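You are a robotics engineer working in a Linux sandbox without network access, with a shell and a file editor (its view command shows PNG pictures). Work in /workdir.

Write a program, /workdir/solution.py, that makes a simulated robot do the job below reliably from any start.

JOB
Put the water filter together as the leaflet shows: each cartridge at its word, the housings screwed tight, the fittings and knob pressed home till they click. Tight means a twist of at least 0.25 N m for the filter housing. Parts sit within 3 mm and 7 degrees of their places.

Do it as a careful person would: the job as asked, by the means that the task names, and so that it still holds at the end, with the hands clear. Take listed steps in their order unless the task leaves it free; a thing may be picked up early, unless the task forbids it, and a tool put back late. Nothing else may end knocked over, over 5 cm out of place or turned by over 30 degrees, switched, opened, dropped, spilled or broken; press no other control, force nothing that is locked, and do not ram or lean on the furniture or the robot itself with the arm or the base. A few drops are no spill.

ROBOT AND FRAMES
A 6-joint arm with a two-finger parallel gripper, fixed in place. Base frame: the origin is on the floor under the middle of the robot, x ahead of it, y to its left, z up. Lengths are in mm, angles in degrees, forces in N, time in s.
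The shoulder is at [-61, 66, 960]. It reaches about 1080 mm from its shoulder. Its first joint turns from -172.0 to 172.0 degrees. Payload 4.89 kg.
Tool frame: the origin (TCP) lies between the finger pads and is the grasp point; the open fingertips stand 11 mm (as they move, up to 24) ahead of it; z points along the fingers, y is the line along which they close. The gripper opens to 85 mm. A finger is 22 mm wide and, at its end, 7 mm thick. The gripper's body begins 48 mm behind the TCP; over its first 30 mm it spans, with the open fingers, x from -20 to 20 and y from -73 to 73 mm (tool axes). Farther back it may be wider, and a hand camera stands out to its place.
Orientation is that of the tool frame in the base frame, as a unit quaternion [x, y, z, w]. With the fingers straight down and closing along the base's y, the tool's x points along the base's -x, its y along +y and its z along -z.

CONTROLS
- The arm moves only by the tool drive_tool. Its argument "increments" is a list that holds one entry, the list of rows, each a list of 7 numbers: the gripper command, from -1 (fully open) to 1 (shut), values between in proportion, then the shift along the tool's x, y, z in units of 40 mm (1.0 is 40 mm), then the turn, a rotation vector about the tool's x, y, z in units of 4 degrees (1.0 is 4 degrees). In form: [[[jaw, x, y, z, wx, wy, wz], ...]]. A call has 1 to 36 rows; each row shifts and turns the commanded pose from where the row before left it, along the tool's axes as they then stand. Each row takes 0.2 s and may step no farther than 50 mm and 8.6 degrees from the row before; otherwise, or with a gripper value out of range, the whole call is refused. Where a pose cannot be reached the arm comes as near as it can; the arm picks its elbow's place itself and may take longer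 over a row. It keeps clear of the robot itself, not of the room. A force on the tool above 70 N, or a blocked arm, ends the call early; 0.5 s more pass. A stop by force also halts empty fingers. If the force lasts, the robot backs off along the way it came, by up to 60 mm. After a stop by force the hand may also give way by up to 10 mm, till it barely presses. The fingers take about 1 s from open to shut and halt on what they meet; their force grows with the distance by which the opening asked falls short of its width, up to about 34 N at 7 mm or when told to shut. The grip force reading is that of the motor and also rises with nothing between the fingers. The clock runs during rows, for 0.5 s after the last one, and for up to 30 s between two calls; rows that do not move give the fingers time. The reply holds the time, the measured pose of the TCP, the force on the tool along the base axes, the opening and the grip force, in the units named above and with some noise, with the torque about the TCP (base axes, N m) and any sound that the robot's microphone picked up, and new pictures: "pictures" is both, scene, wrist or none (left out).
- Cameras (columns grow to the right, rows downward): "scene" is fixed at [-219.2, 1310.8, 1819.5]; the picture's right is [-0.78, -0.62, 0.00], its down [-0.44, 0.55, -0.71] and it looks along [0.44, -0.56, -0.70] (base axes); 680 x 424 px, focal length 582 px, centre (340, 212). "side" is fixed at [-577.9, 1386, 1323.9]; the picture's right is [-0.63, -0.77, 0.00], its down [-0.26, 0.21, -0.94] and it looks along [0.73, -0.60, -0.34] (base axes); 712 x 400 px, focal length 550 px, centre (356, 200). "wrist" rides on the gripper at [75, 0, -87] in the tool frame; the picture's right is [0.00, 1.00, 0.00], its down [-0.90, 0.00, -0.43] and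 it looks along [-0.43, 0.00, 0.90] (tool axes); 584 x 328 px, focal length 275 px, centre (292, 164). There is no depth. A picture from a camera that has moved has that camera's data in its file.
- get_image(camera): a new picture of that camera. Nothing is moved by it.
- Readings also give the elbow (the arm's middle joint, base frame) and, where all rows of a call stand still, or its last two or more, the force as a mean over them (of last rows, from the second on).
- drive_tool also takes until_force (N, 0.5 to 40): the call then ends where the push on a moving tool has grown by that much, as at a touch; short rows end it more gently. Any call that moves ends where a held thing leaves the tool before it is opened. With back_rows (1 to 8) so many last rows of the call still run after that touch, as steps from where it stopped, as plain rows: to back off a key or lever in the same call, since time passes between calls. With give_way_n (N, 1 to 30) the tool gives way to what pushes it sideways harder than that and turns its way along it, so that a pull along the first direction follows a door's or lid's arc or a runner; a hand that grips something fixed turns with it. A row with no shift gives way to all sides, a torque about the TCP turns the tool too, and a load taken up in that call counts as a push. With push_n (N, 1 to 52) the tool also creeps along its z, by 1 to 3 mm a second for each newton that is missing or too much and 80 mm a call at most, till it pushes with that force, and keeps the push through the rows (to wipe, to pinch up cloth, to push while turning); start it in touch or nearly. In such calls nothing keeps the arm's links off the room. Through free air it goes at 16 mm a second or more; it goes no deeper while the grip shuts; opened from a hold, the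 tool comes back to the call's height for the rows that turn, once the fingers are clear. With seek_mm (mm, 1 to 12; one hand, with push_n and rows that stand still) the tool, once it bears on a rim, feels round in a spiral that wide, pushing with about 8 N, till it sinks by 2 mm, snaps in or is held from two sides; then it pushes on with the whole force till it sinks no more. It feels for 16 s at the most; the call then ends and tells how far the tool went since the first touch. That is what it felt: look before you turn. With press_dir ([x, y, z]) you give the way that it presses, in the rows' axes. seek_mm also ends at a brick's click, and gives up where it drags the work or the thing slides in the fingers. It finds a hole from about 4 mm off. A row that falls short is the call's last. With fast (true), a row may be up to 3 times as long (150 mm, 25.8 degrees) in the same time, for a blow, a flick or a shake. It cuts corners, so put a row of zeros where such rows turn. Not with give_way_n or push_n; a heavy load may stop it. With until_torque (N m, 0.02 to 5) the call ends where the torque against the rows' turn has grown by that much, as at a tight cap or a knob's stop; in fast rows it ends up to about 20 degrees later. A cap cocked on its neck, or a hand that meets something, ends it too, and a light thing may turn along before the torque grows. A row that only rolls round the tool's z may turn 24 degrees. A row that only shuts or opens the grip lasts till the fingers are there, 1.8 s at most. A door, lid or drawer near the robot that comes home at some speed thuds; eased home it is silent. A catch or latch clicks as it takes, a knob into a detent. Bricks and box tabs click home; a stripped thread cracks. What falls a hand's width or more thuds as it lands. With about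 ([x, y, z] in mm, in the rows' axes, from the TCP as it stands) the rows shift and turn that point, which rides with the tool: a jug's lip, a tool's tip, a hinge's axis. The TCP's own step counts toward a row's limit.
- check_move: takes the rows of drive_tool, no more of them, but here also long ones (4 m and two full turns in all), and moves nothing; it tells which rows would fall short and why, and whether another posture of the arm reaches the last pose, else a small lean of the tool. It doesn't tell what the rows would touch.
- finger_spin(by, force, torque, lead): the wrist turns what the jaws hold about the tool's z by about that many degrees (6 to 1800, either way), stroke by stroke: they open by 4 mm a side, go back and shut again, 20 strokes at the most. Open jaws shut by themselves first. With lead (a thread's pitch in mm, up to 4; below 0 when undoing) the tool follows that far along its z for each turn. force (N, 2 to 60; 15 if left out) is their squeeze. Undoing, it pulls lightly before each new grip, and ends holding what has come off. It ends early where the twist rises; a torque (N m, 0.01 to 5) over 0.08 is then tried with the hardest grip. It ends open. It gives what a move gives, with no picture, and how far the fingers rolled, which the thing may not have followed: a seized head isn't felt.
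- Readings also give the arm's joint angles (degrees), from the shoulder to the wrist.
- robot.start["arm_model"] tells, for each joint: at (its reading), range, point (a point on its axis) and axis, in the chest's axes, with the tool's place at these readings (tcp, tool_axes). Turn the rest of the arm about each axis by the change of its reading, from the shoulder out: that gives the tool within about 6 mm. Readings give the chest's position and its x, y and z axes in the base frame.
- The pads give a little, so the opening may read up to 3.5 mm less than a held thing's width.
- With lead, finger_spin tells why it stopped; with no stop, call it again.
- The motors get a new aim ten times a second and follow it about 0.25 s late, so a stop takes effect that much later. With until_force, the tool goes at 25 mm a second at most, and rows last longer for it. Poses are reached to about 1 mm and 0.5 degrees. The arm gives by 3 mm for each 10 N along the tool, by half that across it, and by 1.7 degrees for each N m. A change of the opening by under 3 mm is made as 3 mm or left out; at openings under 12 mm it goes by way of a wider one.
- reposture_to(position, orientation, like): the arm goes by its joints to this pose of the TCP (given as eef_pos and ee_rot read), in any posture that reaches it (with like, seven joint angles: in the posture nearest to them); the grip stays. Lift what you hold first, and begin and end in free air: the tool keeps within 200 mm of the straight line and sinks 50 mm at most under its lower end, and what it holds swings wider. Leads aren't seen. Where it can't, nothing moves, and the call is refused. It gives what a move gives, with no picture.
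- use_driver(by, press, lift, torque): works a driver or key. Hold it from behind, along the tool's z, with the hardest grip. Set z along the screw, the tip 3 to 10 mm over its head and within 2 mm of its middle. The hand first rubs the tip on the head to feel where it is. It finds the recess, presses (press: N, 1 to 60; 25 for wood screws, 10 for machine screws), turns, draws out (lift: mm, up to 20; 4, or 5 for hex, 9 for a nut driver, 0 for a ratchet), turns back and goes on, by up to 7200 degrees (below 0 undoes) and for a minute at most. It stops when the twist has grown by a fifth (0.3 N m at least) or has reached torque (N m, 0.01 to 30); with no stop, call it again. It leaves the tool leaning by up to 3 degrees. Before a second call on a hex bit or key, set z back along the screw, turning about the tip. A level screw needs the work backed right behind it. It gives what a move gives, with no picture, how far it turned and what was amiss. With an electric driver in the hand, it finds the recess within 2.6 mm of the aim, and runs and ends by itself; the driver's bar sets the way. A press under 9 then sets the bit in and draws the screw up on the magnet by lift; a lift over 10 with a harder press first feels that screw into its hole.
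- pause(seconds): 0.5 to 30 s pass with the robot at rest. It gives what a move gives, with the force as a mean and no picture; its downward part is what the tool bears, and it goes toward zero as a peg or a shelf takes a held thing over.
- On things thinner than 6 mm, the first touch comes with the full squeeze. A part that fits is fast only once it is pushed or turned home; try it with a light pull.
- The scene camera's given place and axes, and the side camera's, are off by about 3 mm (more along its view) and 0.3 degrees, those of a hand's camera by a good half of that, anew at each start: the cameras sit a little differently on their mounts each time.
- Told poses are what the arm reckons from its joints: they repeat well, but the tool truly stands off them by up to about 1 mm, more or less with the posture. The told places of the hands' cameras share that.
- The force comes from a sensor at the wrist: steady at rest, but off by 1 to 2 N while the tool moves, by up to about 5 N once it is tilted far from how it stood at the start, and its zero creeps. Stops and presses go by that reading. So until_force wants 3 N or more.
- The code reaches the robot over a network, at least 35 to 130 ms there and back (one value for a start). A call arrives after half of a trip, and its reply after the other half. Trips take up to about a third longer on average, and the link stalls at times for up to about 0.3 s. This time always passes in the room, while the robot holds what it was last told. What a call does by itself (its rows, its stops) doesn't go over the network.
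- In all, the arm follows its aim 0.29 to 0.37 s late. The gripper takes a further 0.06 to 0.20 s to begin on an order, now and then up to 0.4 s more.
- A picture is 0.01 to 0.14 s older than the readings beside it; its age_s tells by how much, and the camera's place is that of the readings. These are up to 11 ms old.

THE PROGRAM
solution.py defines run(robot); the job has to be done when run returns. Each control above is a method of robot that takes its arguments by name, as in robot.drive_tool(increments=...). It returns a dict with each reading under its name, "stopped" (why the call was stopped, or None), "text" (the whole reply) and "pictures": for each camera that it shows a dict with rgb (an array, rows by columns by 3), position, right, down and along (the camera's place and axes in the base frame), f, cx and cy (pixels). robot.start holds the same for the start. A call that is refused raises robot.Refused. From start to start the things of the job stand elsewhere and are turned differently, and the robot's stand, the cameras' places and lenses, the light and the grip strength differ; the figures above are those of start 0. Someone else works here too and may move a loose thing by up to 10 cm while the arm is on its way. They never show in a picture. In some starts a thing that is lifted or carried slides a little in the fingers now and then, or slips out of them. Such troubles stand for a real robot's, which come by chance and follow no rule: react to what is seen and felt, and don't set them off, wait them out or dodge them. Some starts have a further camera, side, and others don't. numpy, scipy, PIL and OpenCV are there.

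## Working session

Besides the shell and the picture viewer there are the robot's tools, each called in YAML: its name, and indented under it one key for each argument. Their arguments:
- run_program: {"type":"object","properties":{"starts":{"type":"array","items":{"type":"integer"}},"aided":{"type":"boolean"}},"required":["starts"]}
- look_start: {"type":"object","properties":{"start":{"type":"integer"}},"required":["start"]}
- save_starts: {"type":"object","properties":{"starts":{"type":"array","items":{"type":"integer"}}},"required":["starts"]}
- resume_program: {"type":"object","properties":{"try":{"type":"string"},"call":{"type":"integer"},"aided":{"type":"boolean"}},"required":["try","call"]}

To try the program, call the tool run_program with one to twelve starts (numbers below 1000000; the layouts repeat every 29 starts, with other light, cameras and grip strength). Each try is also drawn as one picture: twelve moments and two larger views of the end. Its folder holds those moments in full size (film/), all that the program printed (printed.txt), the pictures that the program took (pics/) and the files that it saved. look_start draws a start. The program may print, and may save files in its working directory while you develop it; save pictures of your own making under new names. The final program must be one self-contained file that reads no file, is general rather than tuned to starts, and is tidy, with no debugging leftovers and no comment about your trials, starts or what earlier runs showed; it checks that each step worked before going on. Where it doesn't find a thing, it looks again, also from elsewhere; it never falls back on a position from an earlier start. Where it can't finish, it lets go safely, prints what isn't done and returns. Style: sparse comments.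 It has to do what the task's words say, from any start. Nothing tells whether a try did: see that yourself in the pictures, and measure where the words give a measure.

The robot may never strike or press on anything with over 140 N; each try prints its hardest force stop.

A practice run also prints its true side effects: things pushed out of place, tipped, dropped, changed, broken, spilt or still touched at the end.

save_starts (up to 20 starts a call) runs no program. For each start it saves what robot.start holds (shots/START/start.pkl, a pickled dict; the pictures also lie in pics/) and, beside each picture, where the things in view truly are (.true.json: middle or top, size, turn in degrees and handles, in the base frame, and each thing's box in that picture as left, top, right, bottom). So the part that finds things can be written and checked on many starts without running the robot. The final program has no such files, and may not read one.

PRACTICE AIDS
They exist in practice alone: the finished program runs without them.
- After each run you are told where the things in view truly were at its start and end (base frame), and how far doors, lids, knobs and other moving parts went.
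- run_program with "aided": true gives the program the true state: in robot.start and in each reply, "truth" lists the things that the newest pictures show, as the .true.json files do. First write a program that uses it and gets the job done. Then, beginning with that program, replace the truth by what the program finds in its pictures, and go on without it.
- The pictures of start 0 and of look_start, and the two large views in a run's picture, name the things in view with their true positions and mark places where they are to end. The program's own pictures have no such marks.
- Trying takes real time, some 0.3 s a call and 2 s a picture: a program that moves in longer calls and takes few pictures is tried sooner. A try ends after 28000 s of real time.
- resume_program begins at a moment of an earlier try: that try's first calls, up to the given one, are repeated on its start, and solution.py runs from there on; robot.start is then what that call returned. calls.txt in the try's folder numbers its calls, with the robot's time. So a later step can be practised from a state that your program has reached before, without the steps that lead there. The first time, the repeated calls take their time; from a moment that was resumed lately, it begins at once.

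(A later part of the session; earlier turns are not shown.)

View /tmp/v.png

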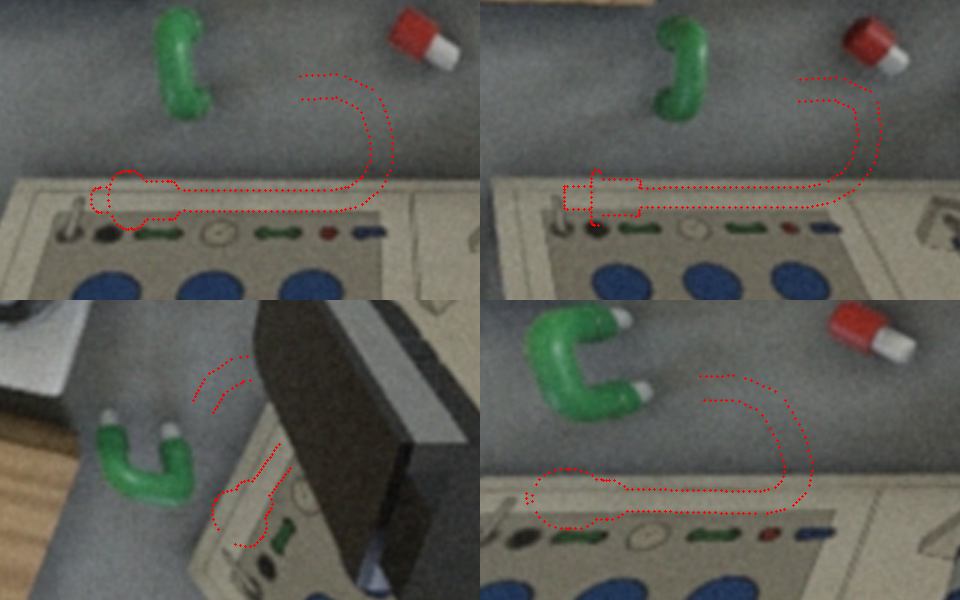

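```bash
cd /workdir; grep -h '^admit' runs/02[2-6]*/log.txt | sed 's/array//g;s/  */ /g' | cut -c1-90 | sort | uniq | head -40; grep -h '^survey' runs/026*/log.txt | tr -d "'() " | cut -c1-230
```

```text
admit housing 0.62 True (([-321.9, -109.2, 27.9]), 'tilt', 90.0, 'yaw', -98.6)
admit seal 0.75 False (([-137.9, -152.1, 7. ]), 'tilt', 18.4, 'yaw', -0.4)
admit spout 0.14 False (([-26.2, -65.4, 29.9]), 'tilt', 93.0, 'yaw', -179.8)
admit spout 0.2 False (([ 12.4, 201.1, 19.8]), 'tilt', 99.3, 'yaw', -179.9)
admit spout 0.2 False (([ 37.2, -62.6, 33.4]), 'tilt', 96.2, 'yaw', -1.6)
admit spout 0.21 False (([ 24.5, -56.4, 40.7]), 'tilt', 97.1, 'yaw', -1.5)
admit spout 0.21 False (([ 87.3, 203.4, 6.8]), 'tilt', 88.3, 'yaw', -1.1)
admit spout 0.21 False (([162.7, 208. , 17.4]), 'tilt', 100.1, 'yaw', -179.8)
admit spout 0.21 True (([ 68. , 205.3, 12.2]), 'tilt', 94.1, 'yaw', 3.0)
admit spout 0.22 False (([ 29.9, -62. , 33.3]), 'tilt', 94.0, 'yaw', -2.2)
admit spout 0.22 False (([ 30.3, -62.3, 30.3]), 'tilt', 92.7, 'yaw', -1.6)
admit spout 0.22 False (([ 62.1, 204.7, 4.7]), 'tilt', 88.9, 'yaw', -1.0)
admit spout 0.22 False (([161. , 208.5, 19.7]), 'tilt', 100.9, 'yaw', -179.1)
admit spout 0.23 False (([ 29.8, -61.5, 34. ]), 'tilt', 91.9, 'yaw', -1.0)
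admit spout 0.23 False (([167.4, 220.4, 5.3]), 'tilt', 77.8, 'yaw', -177.5)
admit spout 0.24 False (([ 29.7, -66.2, 19.3]), 'tilt', 90.2, 'yaw', 1.1)
admit spout 0.24 False (([ 39.1, -173.3, 11.5]), 'tilt', 99.1, 'yaw', 178.6)
admit spout 0.24 False (([117.7, -56.6, 54.5]), 'tilt', 94.1, 'yaw', -174.6)
admit spout 0.24 True (([ 13.1, 203. , 12.2]), 'tilt', 94.1, 'yaw', -178.4)
admit spout 0.24 True (([164.4, 209.4, 12.2]), 'tilt', 94.1, 'yaw', -178.3)
admit spout 0.25 False (([162.1, 205. , 36.3]), 'tilt', 98.3, 'yaw', 178.2)
admit spout 0.26 False (([124.4, -58.1, 56.4]), 'tilt', 97.8, 'yaw', -174.0)
admit spout 0.28 False (([117.2, -59.8, 59. ]), 'tilt', 101.6, 'yaw', -174.9)
admit spout 0.28 False (([119.7, -63. , 28.3]), 'tilt', 91.3, 'yaw', -178.5)
admit spout 0.28 False (([167.5, 207.3, 39.9]), 'tilt', 100.0, 'yaw', 179.7)
admit spout 0.29 False (([111.9, -66.6, 52. ]), 'tilt', 95.8, 'yaw', -178.6)
admit spout 0.29 False (([170.4, 207.6, 36.7]), 'tilt', 90.9, 'yaw', -177.6)
admit spout 0.3 False (([ 22.6, -64.2, 37.7]), 'tilt', 94.3, 'yaw', -0.7)
admit spout 0.3 False (([109.8, -71.6, 59.9]), 'tilt', 102.3, 'yaw', 179.4)
admit spout 0.31 False (([167.1, 192.6, 51.7]), 'tilt', 115.9, 'yaw', 169.8)
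admit spout 0.31 False (([182.3, 216.9, 13.4]), 'tilt', 77.9, 'yaw', -179.6)
admit spout 0.32 False (([ 54.3, 204.7, 12.7]), 'tilt', 81.5, 'yaw', -1.5)
admit spout 0.32 False (([167.1, 206.9, 41. ]), 'tilt', 100.0, 'yaw', 179.3)
admit spout 0.33 False (([159.5, 215.1, 7.9]), 'tilt', 74.7, 'yaw', -173.0)
admit spout 0.33 False (([165.5, 206.9, 9.8]), 'tilt', 80.6, 'yaw', -179.4)
admit spout 0.33 False (([179. , 201. , 27.6]), 'tilt', 93.6, 'yaw', 178.0)
admit spout 0.34 False (([173.9, 214.9, 10. ]), 'tilt', 71.3, 'yaw', -172.1)
admit spout 0.34 False (([174.6, 216. , 7. ]), 'tilt', 71.6, 'yaw', -171.9)
admit spout 0.35 False (([138.1, 57.2, 35.8]), 'tilt', 97.3, 'yaw', -87.2)
admit spout 0.56 False (([295.1, -12.8, 23.4]), 'tilt', 101.0, 'yaw', -11.7)
survey[leaf,1.0,bloc,0.79,rack,0.46,hous,0.67,hous,0.62,hous,0.59,mine,0.64,carb,0.64,silt,0.83,seal,0.79,seal,0.79,seal,0.8,link,0.79,link,0.76,elbo,0.73,stop,0.84,gaug,0.69,knob,0.75,spou,0.48]
survey[leaf,1.0,bloc,0.62,rack,0.48,hous,0.65,hous,0.64,hous,0.61,mine,0.52,carb,0.74,silt,0.83,seal,0.82,seal,0.81,seal,0.8,link,0.77,link,0.65,elbo,0.72,stop,0.79,gaug,0.63,knob,0.82,spou,0.6]
survey[leaf,1.0,bloc,0.55,rack,0.52,hous,0.69,hous,0.66,hous,0.61,mine,0.62,carb,0.76,silt,0.8,seal,0.82,seal,0.82,seal,0.77,link,0.66,link,0.59,elbo,0.65,stop,0.69,gaug,0.5,knob,0.87,spou,0.51]
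survey[leaf,1.0,bloc,0.7,rack,0.45,hous,0.61,hous,0.61,hous,0.6,mine,0.55,carb,0.68,silt,0.76,seal,0.82,seal,0.79,seal,0.77,link,0.79,link,0.69,elbo,0.73,stop,0.86,gaug,0.6,knob,0.82,spou,0.54]
survey[leaf,1.0,bloc,0.73,rack,0.48,hous,0.74,hous,0.62,hous,0.59,mine,0.66,carb,0.75,silt,0.81,seal,0.82,seal,0.79,seal,0.79,link,0.78,link,0.75,elbo,0.85,stop,0.84,gaug,0.5,knob,0.85,spou,0.56]
survey[leaf,1.0,bloc,0.73,rack,0.53,hous,0.72,hous,0.66,hous,0.62,mine,0.64,carb,0.66,silt,0.82,seal,0.84,seal,0.84,seal,0.83,link,0.83,link,0.75,elbo,0.83,stop,0.81,gaug,0.51,knob,0.87,spou,0.63]
survey[leaf,1.0,bloc,0.77,rack,0.51,hous,0.7,hous,0.66,hous,0.59,mine,0.57,carb,0.69,silt,0.83,seal,0.81,seal,0.8,seal,0.8,link,0.72,link,0.68,elbo,0.83,stop,0.78,gaug,0.64,knob,0.81,spou,0.57]
```

```bash
cd /workdir; wc -l src/*.py; cat dev/build.sh; cat dev/dbg.py; cat dev/sub.py
```

```text
   222 src/a_geom.py
    91 src/b_hand.py
   247 src/c_view.py
   141 src/d_arm.py
   143 src/e_parts.py
   293 src/f_find.py
   197 src/g_space.py
   187 src/h_plan.py
   238 src/i_bench.py
   525 src/j_job.py
  2284 total
#!/bin/bash
cd /workdir; (cat src/*.py dev/dbg.py; for x in "$@"; do echo "$x"; done) > solution.py; python -c "import solution" && wc -l solution.py; rm -rf __pycache__


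import os, pickle, time
PICS = []
STOP_AFTER_SURVEY = False
KINDS = {k.name: k for k in [BASE, BLOCK, RACK, LEAFLET] + [k for k, _ in KIT]}
np.set_printoptions(suppress=True, precision=2, linewidth=200)
def note(*a):
    with open('log.txt', 'a') as f: print(*a, file=f)
def delta(A, B, tool):
    p = apply(tool, 14 * Z)
    D = B @ inv(A)
    return str(np.round((apply(D, p) - p) @ tool[:3, :3], 1)) + str(np.round(Rotation.from_matrix(D[:3, :3]).as_rotvec(degrees=True) @ tool[:3, :3], 1))
def dump(job):
    sites = [s for st in job.steps for s in st]
    return dict(t=job.arm.reply['t'], error=job.error, base=job.base.T, frame=job.frame, strange=job.strange[::4, ::4].copy(), aim=job.arm.aim, jaws=job.arm.jaws,
                loose=[(t.kind.name, t.T, t.slack) for t in job.loose], fitted=[(sites.index(s), s.home) for s in job.fitted])
def load(job, d):
    sites = [s for st in job.steps for s in st]
    job.error, job.base, job.frame = d['error'], Thing(BASE, d['base']), d['frame']
    job.strange = np.kron(d['strange'], np.ones((4, 4))).astype(np.float32)
    job.loose = [Thing(KINDS[n], T, s) for n, T, s in d['loose']]
    job.fitted = [sites[i] for i, _ in d['fitted']]
    for i, h in d['fitted']: sites[i].home = h
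def checkpoint(job):
    pickle.dump(dump(job), open('state%02d.pkl' % len(job.fitted), 'wb'))
    note('checkpoint', len(job.fitted), job.arm.reply['t'])
RESUME = None
def restore(job):
    if RESUME and job.arm.reply['t'] > 1:
        d = pickle.load(open(RESUME, 'rb')); load(job, d); job.arm.jaws = d['jaws']
def sub(f,a,b):
    f='/workdir/src/'+f+'.py';s=open(f).read(); assert s.count(a)==1,(f,s.count(a),a); open(f,'w').write(s.replace(a,b))
def span(f,a,b,new):
    f='/workdir/src/'+f+'.py';s=open(f).read(); assert s.count(a)==1,(f,s.count(a),a); i=s.index(a);j=s.index(b,i) if b else len(s); open(f,'w').write(s[:i]+new+s[j:])
```

```bash
cd /workdir; cat src/a_geom.py src/b_hand.py src/c_view.py src/d_arm.py
```

```text
import contextlib
import functools
import itertools

import cv2
import numpy as np
from scipy import linalg, ndimage
from scipy.spatial import ConvexHull
from scipy.spatial.transform import Rotation

X, Y, Z = np.eye(3)


# ---------------------------------------------------------------- geometry

def unit(v):
    v = np.asarray(v, float)
    return v / np.maximum(np.linalg.norm(v, axis=-1, keepdims=True), 1e-9)


def turn(axis, degrees):
    return Rotation.from_rotvec(np.multiply.outer(np.radians(degrees), axis)).as_matrix()


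def frame(rot=np.eye(3), pos=(0, 0, 0)):
    shape = np.broadcast_shapes(np.shape(rot)[:-2], np.shape(pos)[:-1])
    T = np.zeros(shape + (4, 4))
    T[..., :3, :3], T[..., :3, 3], T[..., 3, 3] = rot, pos, 1
    return T


def shift(*pos):
    return frame(pos=np.ravel(pos))


def spin(degrees):
    return frame(turn(Z, degrees))


def moved(T, way):
    return frame(T[..., :3, :3], T[..., :3, 3] + way)


def inv(T):
    return np.linalg.inv(T)


def apply(T, points):
    points = np.asarray(points, float)
    if points.ndim == 1:
        return T[..., :3, :3] @ points + T[..., :3, 3]
    return points @ np.swapaxes(T[..., :3, :3], -1, -2) + T[..., None, :3, 3]


def angle(a, b):
    return np.degrees(np.arccos(np.clip(np.sum(unit(a) * unit(b), -1), -1, 1)))


def apart(A, B):
    """The angle between the orientations of two poses."""
    return np.degrees(np.arccos(np.clip((np.sum(A[..., :3, :3] * B[..., :3, :3], (-1, -2)) - 1) / 2, -1, 1)))


def heading(v):
    return np.degrees(np.arctan2(v[..., 1], v[..., 0]))


def wrap(degrees):
    return (degrees + 180) % 360 - 180


def nudge(T, step, pivot):
    """T shifted by step[:3] and turned by step[3:] (radians) about pivot."""
    R = Rotation.from_rotvec(step[3:]).as_matrix()
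    return frame(R, pivot + step[:3] - R @ pivot) @ T


def swing(a, b):
    """The smallest rotation that takes direction a to direction b."""
    return turn(unit(np.cross(a, b)), angle(a, b))


def across(axis):
    u = unit(np.cross(axis, X if abs(axis[0]) < .8 else Y))
    return u, np.cross(axis, u)


# ---------------------------------------------------------------- solid models

TONES = ['none', 'hand', 'red', 'green', 'blue', 'orange', 'wood', 'white', 'black',
         'grey', 'metal', 'glass', 'paper', 'hole']
TONE = {name: i for i, name in enumerate(TONES)}


def rod(a, b, r, tone, bore=0, ends=True):
    return [('rod', np.array(a, float), np.array(b, float), r, bore, TONE[tone], ends)]


def post(z0, z1, r, tone, bore=0, at=(0, 0)):
    return rod((*at, z0), (*at, z1), r, tone, bore)


def pipe(path, r, tone):
    path = np.array(path, float)
    return [p for a, b in zip(path, path[1:])
            for p in rod(a - .1 * r * unit(b - a), b + .1 * r * unit(b - a), r, tone, ends=False)]


def bend(x, z, r, start, stop, n=4):
    a = np.radians(np.linspace(start, stop, n + 1))
    return [(x + r * np.cos(t), 0, z + r * np.sin(t)) for t in a]


def box(low, high, tone, T=np.eye(4), edges=True):
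    low, high = np.array(low, float), np.array(high, float)
    return [('box', T @ shift((low + high) / 2), np.abs(high - low) / 2, TONE[tone], edges)]


class Solid:
    """A union of rods and boxes, with its possible outline and points on its surface."""

    def __init__(self, pieces, pitch=2.5):
        self.pieces, self.pitch = pieces, pitch
        rods = [p[1:] for p in pieces if p[0] == 'rod']
        boxes = [p[1:] for p in pieces if p[0] == 'box']
        self.a, self.b = (np.array([r[i] for r in rods]).reshape(-1, 3) for i in (0, 1))
        self.r, self.bore = (np.array([r[i] for r in rods], float) for i in (2, 3))
        self.length = np.linalg.norm(self.b - self.a, axis=1)
        self.axis = unit(self.b - self.a)
        self.to_box = inv(np.array([b[0] for b in boxes]).reshape(-1, 4, 4))
        self.half = np.array([b[1] for b in boxes]).reshape(-1, 3)
        self.round = not boxes and not self.a[:, :2].any() and not self.b[:, :2].any()
        self.tone = np.array([r[4] for r in rods] + [b[2] for b in boxes] + [0])
        lines = []
        for k, (a, b, r, bore, _, ends) in enumerate(rods):
            u, v = across(self.axis[k])
            n = int(self.length[k] / pitch) + 1
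            for side, t in itertools.product((-r, r), (np.arange(n) + .5) / n):
                lines.append((*(a + t * (b - a)), *self.axis[k], side, k))
            for end, radius in itertools.product((a, b) if ends else (), (r, bore) if bore else (r,)):
                for t in np.linspace(0, 2 * np.pi, int(2 * np.pi * radius / pitch) + 4, endpoint=False):
                    lines.append((*(end + radius * (u * np.cos(t) + v * np.sin(t))),
                                  *(v * np.cos(t) - u * np.sin(t)), 0, k))
        for k, (T, half, _, edges) in enumerate(boxes):
            for i, s, t in itertools.product(range(3) if edges else (), (-1, 1), (-1, 1)):
                n = int(half[i] / pitch / 1.5) + 1
                for w in (np.arange(n) + .5) / n * 2 - 1:
                    lines.append((*apply(T, np.roll([w, s, t], i) * half), *T[:3, i], 0, len(rods) + k))
        lines = np.array(lines).reshape(-1, 8)
        self.spots, self.runs, self.limb = lines[:, :3], lines[:, 3:6], lines[:, 6]
        self.owner = lines[:, 7].astype(int)
        self.skins = {}

    def outline(self, eye):
        """Points that may lie on an outline as seen from eye."""
        ray = self.spots - eye
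        ray -= self.runs * np.sum(ray * self.runs, 1, keepdims=True)
        sine = np.clip(np.abs(self.limb) / np.maximum(np.linalg.norm(ray, axis=1), 1e-6), 0, 1)
        ray = unit(ray)
        return (self.spots + np.cross(self.runs, ray) * (self.limb * np.sqrt(1 - sine ** 2))[:, None]
                - ray * (np.abs(self.limb) * sine)[:, None])

    def cast(self, eye, rays):
        """For each unit ray from eye: how far it goes and which piece it hits (-1 for none)."""
        hits = []
        with np.errstate(all='ignore'):
            if len(self.r):
                o = eye - self.a
                oz, dz = np.sum(o * self.axis, 1), rays @ self.axis.T + 1e-9
                qa, qb, qc = np.maximum(1 - dz ** 2, 1e-9), rays @ o.T - oz * dz, np.sum(o * o, 1) - oz ** 2
                outer = np.sqrt(qb ** 2 - qa * (qc - self.r ** 2))
                inner = np.sqrt(qb ** 2 - qa * (qc - self.bore ** 2))
                s0, s1 = -oz / dz, (self.length - oz) / dz
                near = np.maximum((-qb - outer) / qa, np.minimum(s0, s1))
                far = np.minimum((-qb + outer) / qa, np.maximum(s0, s1))
                hollow = ((-qb - inner) / qa < near) & (near < (-qb + inner) / qa)
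                near = np.where(hollow, (-qb + inner) / qa, near)
                hits.append(np.where((near < far) & (near > 0), near, np.inf))
            if len(self.half):
                o = apply(self.to_box, eye)
                d = np.einsum('kij,nj->nki', self.to_box[:, :3, :3], rays) + 1e-12
                s0, s1 = (-self.half - o) / d, (self.half - o) / d
                near, far = np.minimum(s0, s1).max(2), np.maximum(s0, s1).min(2)
                hits.append(np.where((near < far) & (near > 0), near, np.inf))
        hits = np.hstack(hits)
        depth = hits.min(1)
        return depth, np.where(np.isfinite(depth), hits.argmin(1), -1)

    def distance(self, points):
        """Signed distance of points from the solid."""
        out = []
        if len(self.r):
            d = points[..., None, :] - self.a
            along = np.sum(d * self.axis, -1)
            radius = np.sqrt(np.maximum(np.sum(d * d, -1) - along ** 2, 0))
            side = np.maximum(radius - self.r, np.where(self.bore > 0, self.bore - radius, -1e3))
            out.append(np.stack([side, np.abs(along - self.length / 2) - self.length / 2, side * 0 - 1e3], -1))
        if len(self.half):
            local = np.einsum('kij,...j->...ki', self.to_box[:, :3, :3], points) + self.to_box[:, :3, 3]
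            out.append(np.abs(local) - self.half)
        q = np.concatenate(out, -2)
        return (np.linalg.norm(np.maximum(q, 0), axis=-1) + np.minimum(q.max(-1), 0)).min(-1)

    def skin(self, gap):
        """Points on the surface, about gap apart."""
        if gap not in self.skins:
            def steps(a, b):
                return np.linspace(a, b, int(np.ceil(abs(b - a) / gap)) + 1)
            points = []
            for a, axis, length, r, bore in zip(self.a, self.axis, self.length, self.r, self.bore):
                u, v = across(axis)
                rings = [(z, r) for z in steps(0, length)]
                rings += [(z, s) for z in (0, length) for s in steps(bore, r)[:-1]]
                for z, s in rings:
                    t = np.linspace(0, 2 * np.pi, 4 * int(np.pi * s / gap / 2 + 1), endpoint=False)[:, None]
                    points.append(a + z * axis + s * (u * np.cos(t) + v * np.sin(t)))
            for T, half in zip(inv(self.to_box), self.half):
                for i in range(3):
                    sides = [(-h, h) if i == j else steps(-h, h) for j, h in enumerate(half)]
                    points.append(apply(T, np.stack(np.meshgrid(*sides), -1).reshape(-1, 3)))
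            self.skins[gap] = np.unique(np.vstack(points).round(2), axis=0)
        return self.skins[gap]


# ---------------------------------------------------------------- the hand

def tip_reach(width):
    """How far the fingertips stand ahead of the TCP."""
    return np.sqrt(57.5 ** 2 - (width / 2 - 5.5) ** 2) - 33


def bar(a, b, half_x, half_thick):
    a, b = np.array([0., *a]), np.array([0., *b])
    z = unit(b - a)
    return box((-half_x, -half_thick, 0), (half_x, half_thick, np.linalg.norm(b - a)), 'hand',
               frame(np.column_stack([X, np.cross(z, X), z]), a), edges=False)


@functools.cache
def finger_pieces(width):
    y, z = width / 2, tip_reach(width)
    pieces = []
    for s in (-1, 1):
        pieces += box((-11, s * y, z - 37.5), (11, s * (y + 7.5), z), 'hand')
        pieces += box((-8, s * y, z - 37.5), (8, s * (y + 12), z - 6), 'hand', edges=False)
        pieces += bar((s * (y + 7), z - 36), (s * (y + 7), z - 50), 15, 7)
        pieces += bar((s * (y + 7), z - 44), (s * (y + 25), z - 50), 14, 7)
        pieces += bar((s * (y + 25), z - 44), (s * (57 + width / 9), -62 - width / 4.5), 15, 7)
        pieces += bar((s * (y + 7), z - 44), (s * 13, -75), 19.5, 7)
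    return pieces


BODY = Solid(box((-20, -36, -100), (20, 36, -48), 'hand') + post(-200, -88, 39, 'hand')
             + post(-290, -200, 45, 'hand') + box((-55, -19, -120), (-20, 19, -80), 'hand')
             + box((-15, -20, -28), (15, 20, 2), 'hand', frame(turn(Y, -25.5), (75, 0, -87)))
             + box((38, -8, -125), (75, 8, -100), 'hand'), pitch=50)


@functools.cache
def fingers(width):
    return Solid(finger_pieces(width))


@functools.cache
def hand_points(width):
    """Points on the pads, on the knuckles and on the body."""
    pieces = finger_pieces(width)
    return (Solid(pieces[:2] + pieces[6:8], 50).skin(5.5), Solid(pieces[2:6] + pieces[8:], 50).skin(14),
            BODY.skin(19))


TILTS = (0, 15, 30, 38, 45, 52, 60, 70, 80, 90, 105, 120, 135, 150)
BOTH_WAYS = TILTS + tuple(-tilt for tilt in TILTS[1:])
STEEP = (0, 15, -15, 30, -30, 45, -45)


def fan(centre, close, along, width, depths=(), dips=(), tilts=TILTS, cost=0):
    """Grips on a line of contact that runs along a direction, tilted from it about the closing axis.

    The pads take the centre of that line at one of depths behind their ends, or reach over it
    with a corner by one of dips.
    """
    grips = []
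    for tilt, side in itertools.product(tilts, (1, -1)):
        y, z = side * close, turn(close, tilt) @ along
        R = np.column_stack([np.cross(y, z), y, z])
        u, _, w = along @ R
        spots = [(0, depth, depth) for depth in depths]
        for dip in dips if abs(u) > .4 else ():
            x = max(0, 11 - dip / (2 * abs(w) + 1e-9))
            spots.append((-np.sign(u * w) * x, (dip - abs(w) * (11 - x)) / abs(u), dip))
        grips += [(frame(R, centre - R @ (x, 0, tip_reach(width) - depth)), width, cost + 14 / bite)
                  for x, depth, bite in spots]
    return grips


def takes(solid, G, width):
    """Whether the open hand can come to grip G on a solid, and close, without meeting other parts of it."""
    low, high = solid.skin(4).min(0) - 4, solid.skin(4).max(0) + 4
    for opening, backs, margin in ((width + 4, [0], 0), (width + 18, [0, 12, 28, 50], .8)):
        for points, least in zip(hand_points(round(opening)), (margin, 2, 4)):
            points = apply(G @ frame(pos=-np.outer(backs, Z)), points).reshape(-1, 3)
            points = points[np.all((points > low) & (points < high), 1)]
            if len(points) and solid.distance(points).min() < least:
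                return False
    return True


class Grips:
    """Tool poses in a thing's frame, the widths they close to and their costs."""

    def __init__(self, grips):
        self.poses, self.widths, self.costs = (np.array(column) for column in zip(*grips))


# ---------------------------------------------------------------- pictures

PALEST = 3.2


def ramp(x, low, high):
    return np.clip((x - low) / (high - low), 0, 1)


def levels(share):
    """An image of shares from 0 to 1, packed into bytes."""
    return np.clip(share * 255 + .5, 0, 255).astype(np.uint8)


def shares(image):
    return image * np.float32(1 / 255) if image.dtype == np.uint8 else image


def sample(image, uv):
    uv = np.asarray(uv, np.float32)
    flat = uv.reshape(-1, 2)
    rows = -(-len(flat) // 4096)
    grid = np.zeros((rows * 4096 if rows > 1 else max(len(flat), 1), 2), np.float32)
    grid[:len(flat)] = flat
    out = cv2.remap(image, grid.reshape(max(rows, 1), -1, 2), None, cv2.INTER_LINEAR,
                    borderMode=cv2.BORDER_REPLICATE)
    return shares(out.reshape(len(grid), -1)[:len(flat)].reshape(uv.shape[:-1] + image.shape[2:]))


def disc(radius):
    n = int(radius + .5)
    return (np.hypot(*np.mgrid[-n:n + 1, -n:n + 1]) <= radius + .3).astype(np.uint8)


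def camera_pose(picture):
    axes = np.column_stack([picture[k] for k in ('right', 'down', 'along')])
    return frame(Rotation.from_matrix(axes).as_matrix(), picture['position'])


class View:
    """A picture with its camera, its colour classes and, on the wrist, the fingers before it."""

    def __init__(self, picture, mount=None, width=85):
        self.rgb = np.asarray(picture['rgb'])
        self.f, self.middle = picture['f'], np.array([picture['cx'], picture['cy']]) - .5
        self.size = np.array(self.rgb.shape[1::-1])
        self.told = camera_pose(picture)
        self.tool = None if mount is None else self.told @ inv(mount)
        self.fingers = None if mount is None else fingers(round(width))
        self.correct(np.eye(4))
        self.classify()

    def correct(self, error):
        self.error, self.pose = error, self.told @ error
        self.eye, self.R = self.pose[:3, 3], self.pose[:3, :3]
< truncated lines 371-409 >
...r n in self.size)), -1)
        clear = np.isinf(self.screened(self.rays(uv.reshape(-1, 2)))).reshape(uv.shape[:2]).astype(np.float32)
        return levels(cv2.resize(cv2.erode(clear, np.ones((3, 3))), tuple(self.size)))

    def bare(self):
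        """Where the picture shows a wide, even surface."""
        smooth = np.log(cv2.GaussianBlur(self.rgb.astype(np.float32), (0, 0), 1.1) + 25)
        slope = np.hypot(cv2.Sobel(smooth, -1, 1, 0), cv2.Sobel(smooth, -1, 0, 1)).max(2) / 8
        even = (slope < np.clip(3.2 * np.percentile(slope, 30), .012, .025)) & (self.clear > 127)
        _, labels, stats, _ = cv2.connectedComponentsWithStats(
            cv2.morphologyEx(even.astype(np.uint8), cv2.MORPH_OPEN, disc(2.5)), connectivity=4)
        wide = (stats[labels, cv2.CC_STAT_AREA] > 9000) & (labels > 0)
        return cv2.morphologyEx(levels(wide), cv2.MORPH_CLOSE, disc(2))

    def cues(self):
        """For each tone, a map of where it stands out from its surroundings."""
        def relative(image):
            small = cv2.medianBlur(np.clip(image[::2, ::2] * 80, 8, 255).astype(np.uint8), 51)
            return image * 80 / cv2.resize(small, tuple(self.size))
        plain, busy = shares(self.tones['grey']), 1 - shares(self.bare)
        dark = levels(ramp(relative(self.light), .85, .55) * busy)
        floor = cv2.morphologyEx(self.light, cv2.MORPH_OPEN, disc(np.clip(11 * self.f / (self.eye[2] - TABLE), 3, 25)))
        return {**self.tones, 'black': dark, 'hole': dark,
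                'white': levels(ramp(relative(PALEST * shares(self.pallor)), 1, 1.25) * plain * busy),
                'metal': levels(ramp(self.light / (floor + .05), 1.03, 1.35) * plain)}

    def zoom(self, distance):
        """By how much tolerances in pixels widen for what is that near."""
        return max(1, self.f / distance / 1.3)

    def project(self, points):
        p = (np.asarray(points, float) - self.eye) @ self.R
        return self.f * p[..., :2] / np.maximum(p[..., 2:], 1e-3) + self.middle

    def rays(self, uv):
        uv = (np.asarray(uv, float) - self.middle) / self.f
        return unit(np.concatenate([uv, np.ones_like(uv[..., :1])], -1) @ self.R.T)

    def ground(self, uv, z):
        ray = self.rays(uv)
        return self.eye + ray * ((z - self.eye[2]) / np.minimum(ray[..., 2], -1e-6))[..., None]

    def inside(self, uv, margin=2):
        return np.all((uv >= margin) & (uv <= self.size - 1 - margin), -1)

    def cast(self, solid, T, rays):
        return solid.cast(apply(inv(T), self.eye), rays @ T[:3, :3])

    def screened(self, rays, others=()):
        """How far each ray goes before it meets the fingers or one of the others."""
        depth = np.full(len(rays), np.inf)
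        for solid, T in ([(self.fingers, self.tool)] if self.fingers else []) + list(others):
            depth = np.minimum(depth, self.cast(solid, T, rays)[0])
        return depth

    def shows(self, points, others=(), margin=4):
        points = np.asarray(points, float).reshape(-1, 3)
        reach = np.linalg.norm(points - self.eye, axis=1)
        return (self.inside(self.project(points), margin)
                & (self.screened(unit(points - self.eye), others) > reach - 2))

    def tone_at(self, tone, uv):
        """How well the picture at uv (points by places by 2) suits each point's tone."""
        out = np.ones(uv.shape[:-1], np.float32)
        for t in np.unique(tone):
            if TONES[t] in self.tones:
                out[tone == t] = sample(self.tones[TONES[t]], uv[tone == t])
        return out


# ---------------------------------------------------------------- fitting models to pictures

BRIGHTNESS = np.array([{'hand': -2, 'black': -2, 'hole': -2, 'white': 1}.get(t, 0) for t in TONES])
VIVID = np.array([t in ('red', 'green', 'blue', 'orange', 'wood') for t in TONES])


class Outline:
    """The edges that a solid at pose T should show in a view."""

    def __init__(self, view, solid, T, others=()):
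        self.view = view
        points = apply(T, solid.outline(apply(inv(T), view.eye)))
        uv = view.project(points)
        index = np.flatnonzero(view.inside(uv, 3))
        points, uv = points[index], uv[index]
        run = view.project(points + .1 * solid.runs[index] @ T[:3, :3].T) - uv
        normal = unit(run[:, ::-1] * [1, -1])
        reach = np.linalg.norm(points - view.eye, axis=1)
        keep = np.linalg.norm(run, axis=1) > .02 * view.f / reach
        rays = view.rays(np.vstack([uv - .3 * normal, uv + .3 * normal, uv - 1.6 * normal, uv + 1.6 * normal]))
        depth, piece = (x.reshape(4, -1) for x in view.cast(solid, T, rays))
        play = 4 + .8 * np.abs(solid.limb[index])
        mine = (piece[:2] == solid.owner[index]) & (np.abs(depth[:2] - reach) < play)
        flip = mine[1] & ~mine[0]
        tone = solid.tone[piece]
        inner, outer = np.where(flip, tone[3], tone[2]), np.where(flip, tone[2], tone[3])
        keep &= (mine[0] ^ mine[1]) & (tone[0] != tone[1]) & (inner != outer) & (inner > 0)
        keep &= (tone[0] == tone[2]) & (tone[1] == tone[3]) & (inner != TONE['glass'])
        keep &= depth[:2].min(0) > reach - play
        normal[flip] *= -1
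        keep = np.flatnonzero(keep)
        rays = view.rays(np.vstack([uv[keep] - 2 * normal[keep], uv[keep] + 2 * normal[keep]]))
        keep = keep[view.screened(rays, others).reshape(2, -1).min(0) > reach[keep]]
        self.index, self.points, self.uv, self.normal = index[keep], points[keep], uv[keep], normal[keep]
        self.inner, self.outer = inner[keep], outer[keep]
        self.zoom = view.zoom(reach[keep].mean()) if len(keep) else 1

    def __len__(self):
        return len(self.index)

    def evidence(self, uv):
        """How much each place (points by places by 2) looks like its edge, and the contrast there."""
        view, n = self.view, self.normal[:, None]
        step = sample(view.colour, uv - .7 * n) - sample(view.colour, uv + .7 * n)
        contrast = np.sqrt(np.sum(step ** 2, -1)) / view.level
        within, without = uv - 1.7 * n, uv + 1.7 * n
        suits, spills = view.tone_at(self.inner, within), view.tone_at(self.inner, without)
        beyond = view.tone_at(self.outer, without)
        rise = sample(view.light, within) - sample(view.light, without)
        sign = np.sign(BRIGHTNESS[self.inner] - BRIGHTNESS[self.outer])[:, None]
        vivid, vivid_beyond = VIVID[self.inner][:, None], VIVID[self.outer][:, None]
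        gate = np.where(vivid, np.clip(suits - spills * (self.outer != TONE['hole'])[:, None], 0, 1),
                        suits * np.where(vivid_beyond | (sign == 0), 1, ramp(sign * rise, -.02, .08)))
        gate = gate * (.3 + .7 * beyond)
        busy = np.isin(self.inner, (TONE['metal'], TONE['paper']))
        if busy.any():
            step = sample(view.colour, without[busy]) - sample(view.colour, uv[busy] + 3.2 * n[busy])
            gate[busy] /= 1 + np.sum(step ** 2, -1) / (.1 * view.level) ** 2
        if TONE['paper'] in self.inner:
            gate *= .3 + .7 * sample(view.bare, uv + 9 * n)
        return gate * contrast ** 2 / (contrast ** 2 + .1 ** 2), contrast

    def search(self, span):
        """For each point: where along its normal the edge lies, and how sure that is."""
        span = span * self.zoom
        s = np.arange(-np.ceil(span) - .5, np.ceil(span) + .6, .5)
        strength, contrast = self.evidence(self.uv[:, None] + s[:, None] * self.normal[:, None])
        left, mid, right = contrast[:, :-2], contrast[:, 1:-1], contrast[:, 2:]
        strength = strength[:, 1:-1] * ((mid >= left) & (mid > right))
        k = np.argmax(strength * (mid + .02) ** .25 * np.exp(-.5 * (s[1:-1] / span) ** 2), 1)
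        i = np.arange(len(k))
        fine = .25 * (left - right)[i, k] / np.minimum((left - 2 * mid + right)[i, k], -1e-6)
        return s[1:-1][k] + np.clip(fine, -.3, .3), strength[i, k]

    def rates(self):
        """How the edge's place (px) changes as each point moves (mm)."""
        view = self.view
        p = (self.points - view.eye) @ view.R
        g = np.column_stack([self.normal, -np.sum(self.normal * p[:, :2], 1) / p[:, 2]])
        return (g * (view.f / p[:, 2:])) @ view.R.T


# ---------------------------------------------------------------- the arm

HUB, MAST, MAST_HEAD = np.array([60., 0, 960]), np.array([-90., -177]), 1425
UPPER_ARM, FOREARM, SIDESTEP, WRIST, HAND = 425, 392, 134, 100, 242
LINK_GIRTH = 62
DOWN = np.diag([-1., 1, -1])
ROW_SHIFT, ROW_TURN = 47, 8.2


class Posture:
    """The elbow-up posture for tool poses T."""

    def __init__(self, T):
        self.T = T
        self.centre = T[..., :3, 3] - HAND * T[..., :3, 2]
        w = self.centre - HUB
        rho = np.maximum(np.hypot(w[..., 0], w[..., 1]), SIDESTEP + 1)
        slew = heading(w) - np.degrees(np.arcsin(SIDESTEP / rho))
        R = turn(Z, slew)
        M = np.swapaxes(R, -1, -2) @ T[..., :3, :3] @ DOWN
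        pitch = np.arctan2(M[..., 0, 2], M[..., 2, 2])
        self.angles = np.stack([slew, np.degrees(pitch), -np.degrees(np.arcsin(np.clip(M[..., 1, 2], -1, 1))),
                                np.degrees(np.arctan2(M[..., 1, 0], M[..., 1, 1]))], -1)
        self.out, self.side = R[..., 0], R[..., 1]
        self.run = np.sqrt(rho ** 2 - SIDESTEP ** 2) - WRIST * np.cos(pitch)
        self.rise = w[..., 2] + WRIST * np.sin(pitch)
        self.span = np.hypot(self.run, self.rise)

    def links(self):
        """Points along the forearm, then along the wrist."""
        span = np.clip(self.span, 60, UPPER_ARM + FOREARM)
        lift = np.arctan2(self.rise, self.run) + np.arccos(
            np.clip((UPPER_ARM ** 2 + span ** 2 - FOREARM ** 2) / (2 * UPPER_ARM * span), -1, 1))
        elbow = HUB + UPPER_ARM * (np.cos(lift)[..., None] * self.out + np.sin(lift)[..., None] * Z)
        end = HUB + self.run[..., None] * self.out + self.rise[..., None] * Z
        knee = end + SIDESTEP * self.side
        points = [elbow + t * (end - elbow) for t in np.linspace(0, 1, 9)]
        points += [end + t * (knee - end) for t in (.33, .66, 1)]
        points += [knee + t * (self.centre - knee) for t in (-.2, .5, 1)]
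        return np.stack(points + [self.centre - 20 * self.T[..., :3, 2]], -2)

    def possible(self):
        slew, pitch, yaw, roll = np.moveaxis(self.angles, -1, 0)
        parts = apply(self.T, [(0, 0, 0), (0, 0, -80), (70, 0, -100), (0, 0, -150)])
        links = self.links
        gap = np.linalg.norm(parts[..., None, :] - links[..., None, :9, :], axis=-1).min((-1, -2))
        points = np.concatenate([links, parts], -2)
        girth = np.where(np.isin(np.arange(points.shape[-2]), range(2, 6)), 72, 92) + 150 * (points[..., 2] > MAST_HEAD)
        from_mast = (np.linalg.norm(points[..., :2] - MAST, axis=-1) - girth).min(-1)
        return ((self.span < 812) & (self.span > 190) & (self.run > 140) & (np.abs(slew) < 125) & (gap > 118)
                & (from_mast > 0) & (pitch > -100) & (pitch < 85) & (np.abs(yaw) < 68) & (np.abs(roll) < 170))


def orientation(angles):
    slew, pitch, yaw, roll = np.moveaxis(angles, -1, 0)
    return turn(Z, slew) @ turn(Y, pitch) @ turn(X, yaw) @ turn(Z, roll) @ DOWN


def between(A, B, step=ROW_SHIFT, twist=ROW_TURN, back=0):
    """Poses from after A to B. The point that lies back mm up the tool goes straight, and the
    wrist keeps within its joints' ranges."""
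    a, b = Posture(A).angles, Posture(B).angles
    start, end = apply(A, -back * Z), apply(B, -back * Z)
    slight = Rotation.from_matrix(A[:3, :3].T @ B[:3, :3])
    n = 1
    while True:
        t = (np.arange(n + 1) / n)[:, None]
        if slight.magnitude() < .2 and abs(a[3] - b[3]) < 180:
            R = A[:3, :3] @ Rotation.from_rotvec(t * slight.as_rotvec()).as_matrix()
        else:
            R = orientation(a + t * (b - a))
        poses = frame(R, start + t * (end - start) + back * R[..., 2])
        worst = max(apart(poses[:-1], poses[1:]).max() / twist,
                    np.linalg.norm(np.diff(poses[:, :3, 3], axis=0), axis=1).max() / step)
        if worst <= 1:
            return poses[1:]
        n = max(n + 1, int(n * worst))


def backed(T, distance):
    return T @ shift(0, 0, -distance)


class Arm:
    """Drives the tool through poses and keeps track of where it has been told to be."""

    def __init__(self, robot):
        self.robot, self.heard = robot, []
        self.read(robot.start)
        self.aim, self.jaws = self.pose.copy(), min(self.opening, 85)
        self.mount = inv(self.pose) @ camera_pose(robot.start['pictures']['wrist'])

    def read(self, reply):
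        self.reply = reply
        self.pose = frame(Rotation.from_quat(reply['ee_rot']).as_matrix(), reply['eef_pos'])
        self.opening, self.stopped = reply['opening'], reply.get('stopped')
        self.force = np.array(reply.get('mean force', reply['ft_force']), float)
        self.moment = np.array(reply['moment'], float)
        self.heard += [line for line in reply.get('text', '').split('\n') if line.startswith('heard')]

    def follow(self, steps, look=False, loaded=False, **options):
        """Run through steps, each a pose or an opening of the jaws. False if that was cut short."""
        rows, aims, aim = [], [], self.aim
        for step in steps:
            if np.ndim(step):
                delta, aim = inv(aim) @ step, step
            else:
                delta, self.jaws = np.eye(4), float(np.clip(step, 0, 85))
            rows.append([1 - 2 * self.jaws / 85, *(delta[:3, 3] / 40).tolist(),
                         *(Rotation.from_matrix(delta[:3, :3]).as_rotvec(degrees=True) / 4).tolist()])
            aims.append(aim)
        for first in range(0, len(rows), 36):
            last = min(first + 36, len(rows))
            shown = {'pictures': 'wrist'} if look and last == len(rows) else {}
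            self.read(self.robot.drive_tool(increments=[rows[first:last]], **shown, **options))
            self.aim = aims[last - 1]
            off = inv(self.aim) @ self.pose
            lag, twist = off[:3, 3], Rotation.from_matrix(off[:3, :3]).as_rotvec()
            if self.stopped:
                self.aim = self.pose.copy()
                return False
            if loaded:
                continue
            if np.linalg.norm(lag) > 4 or np.linalg.norm(twist) > .05:
                self.aim = self.pose.copy()
                return False
            self.aim = self.aim @ frame(Rotation.from_rotvec(.25 * twist).as_matrix(), .25 * lag)
        return True

    def line(self, T, step=ROW_SHIFT, **options):
        return self.follow(list(between(self.aim, T, step)), **options)

    def grip(self, width, **options):
        return self.follow([width], **options)

    def view(self):
        picture = (self.reply.get('pictures') or {}).get('wrist')
        return View(picture or self.robot.get_image(camera='wrist')['pictures']['wrist'], self.mount, self.opening)
```

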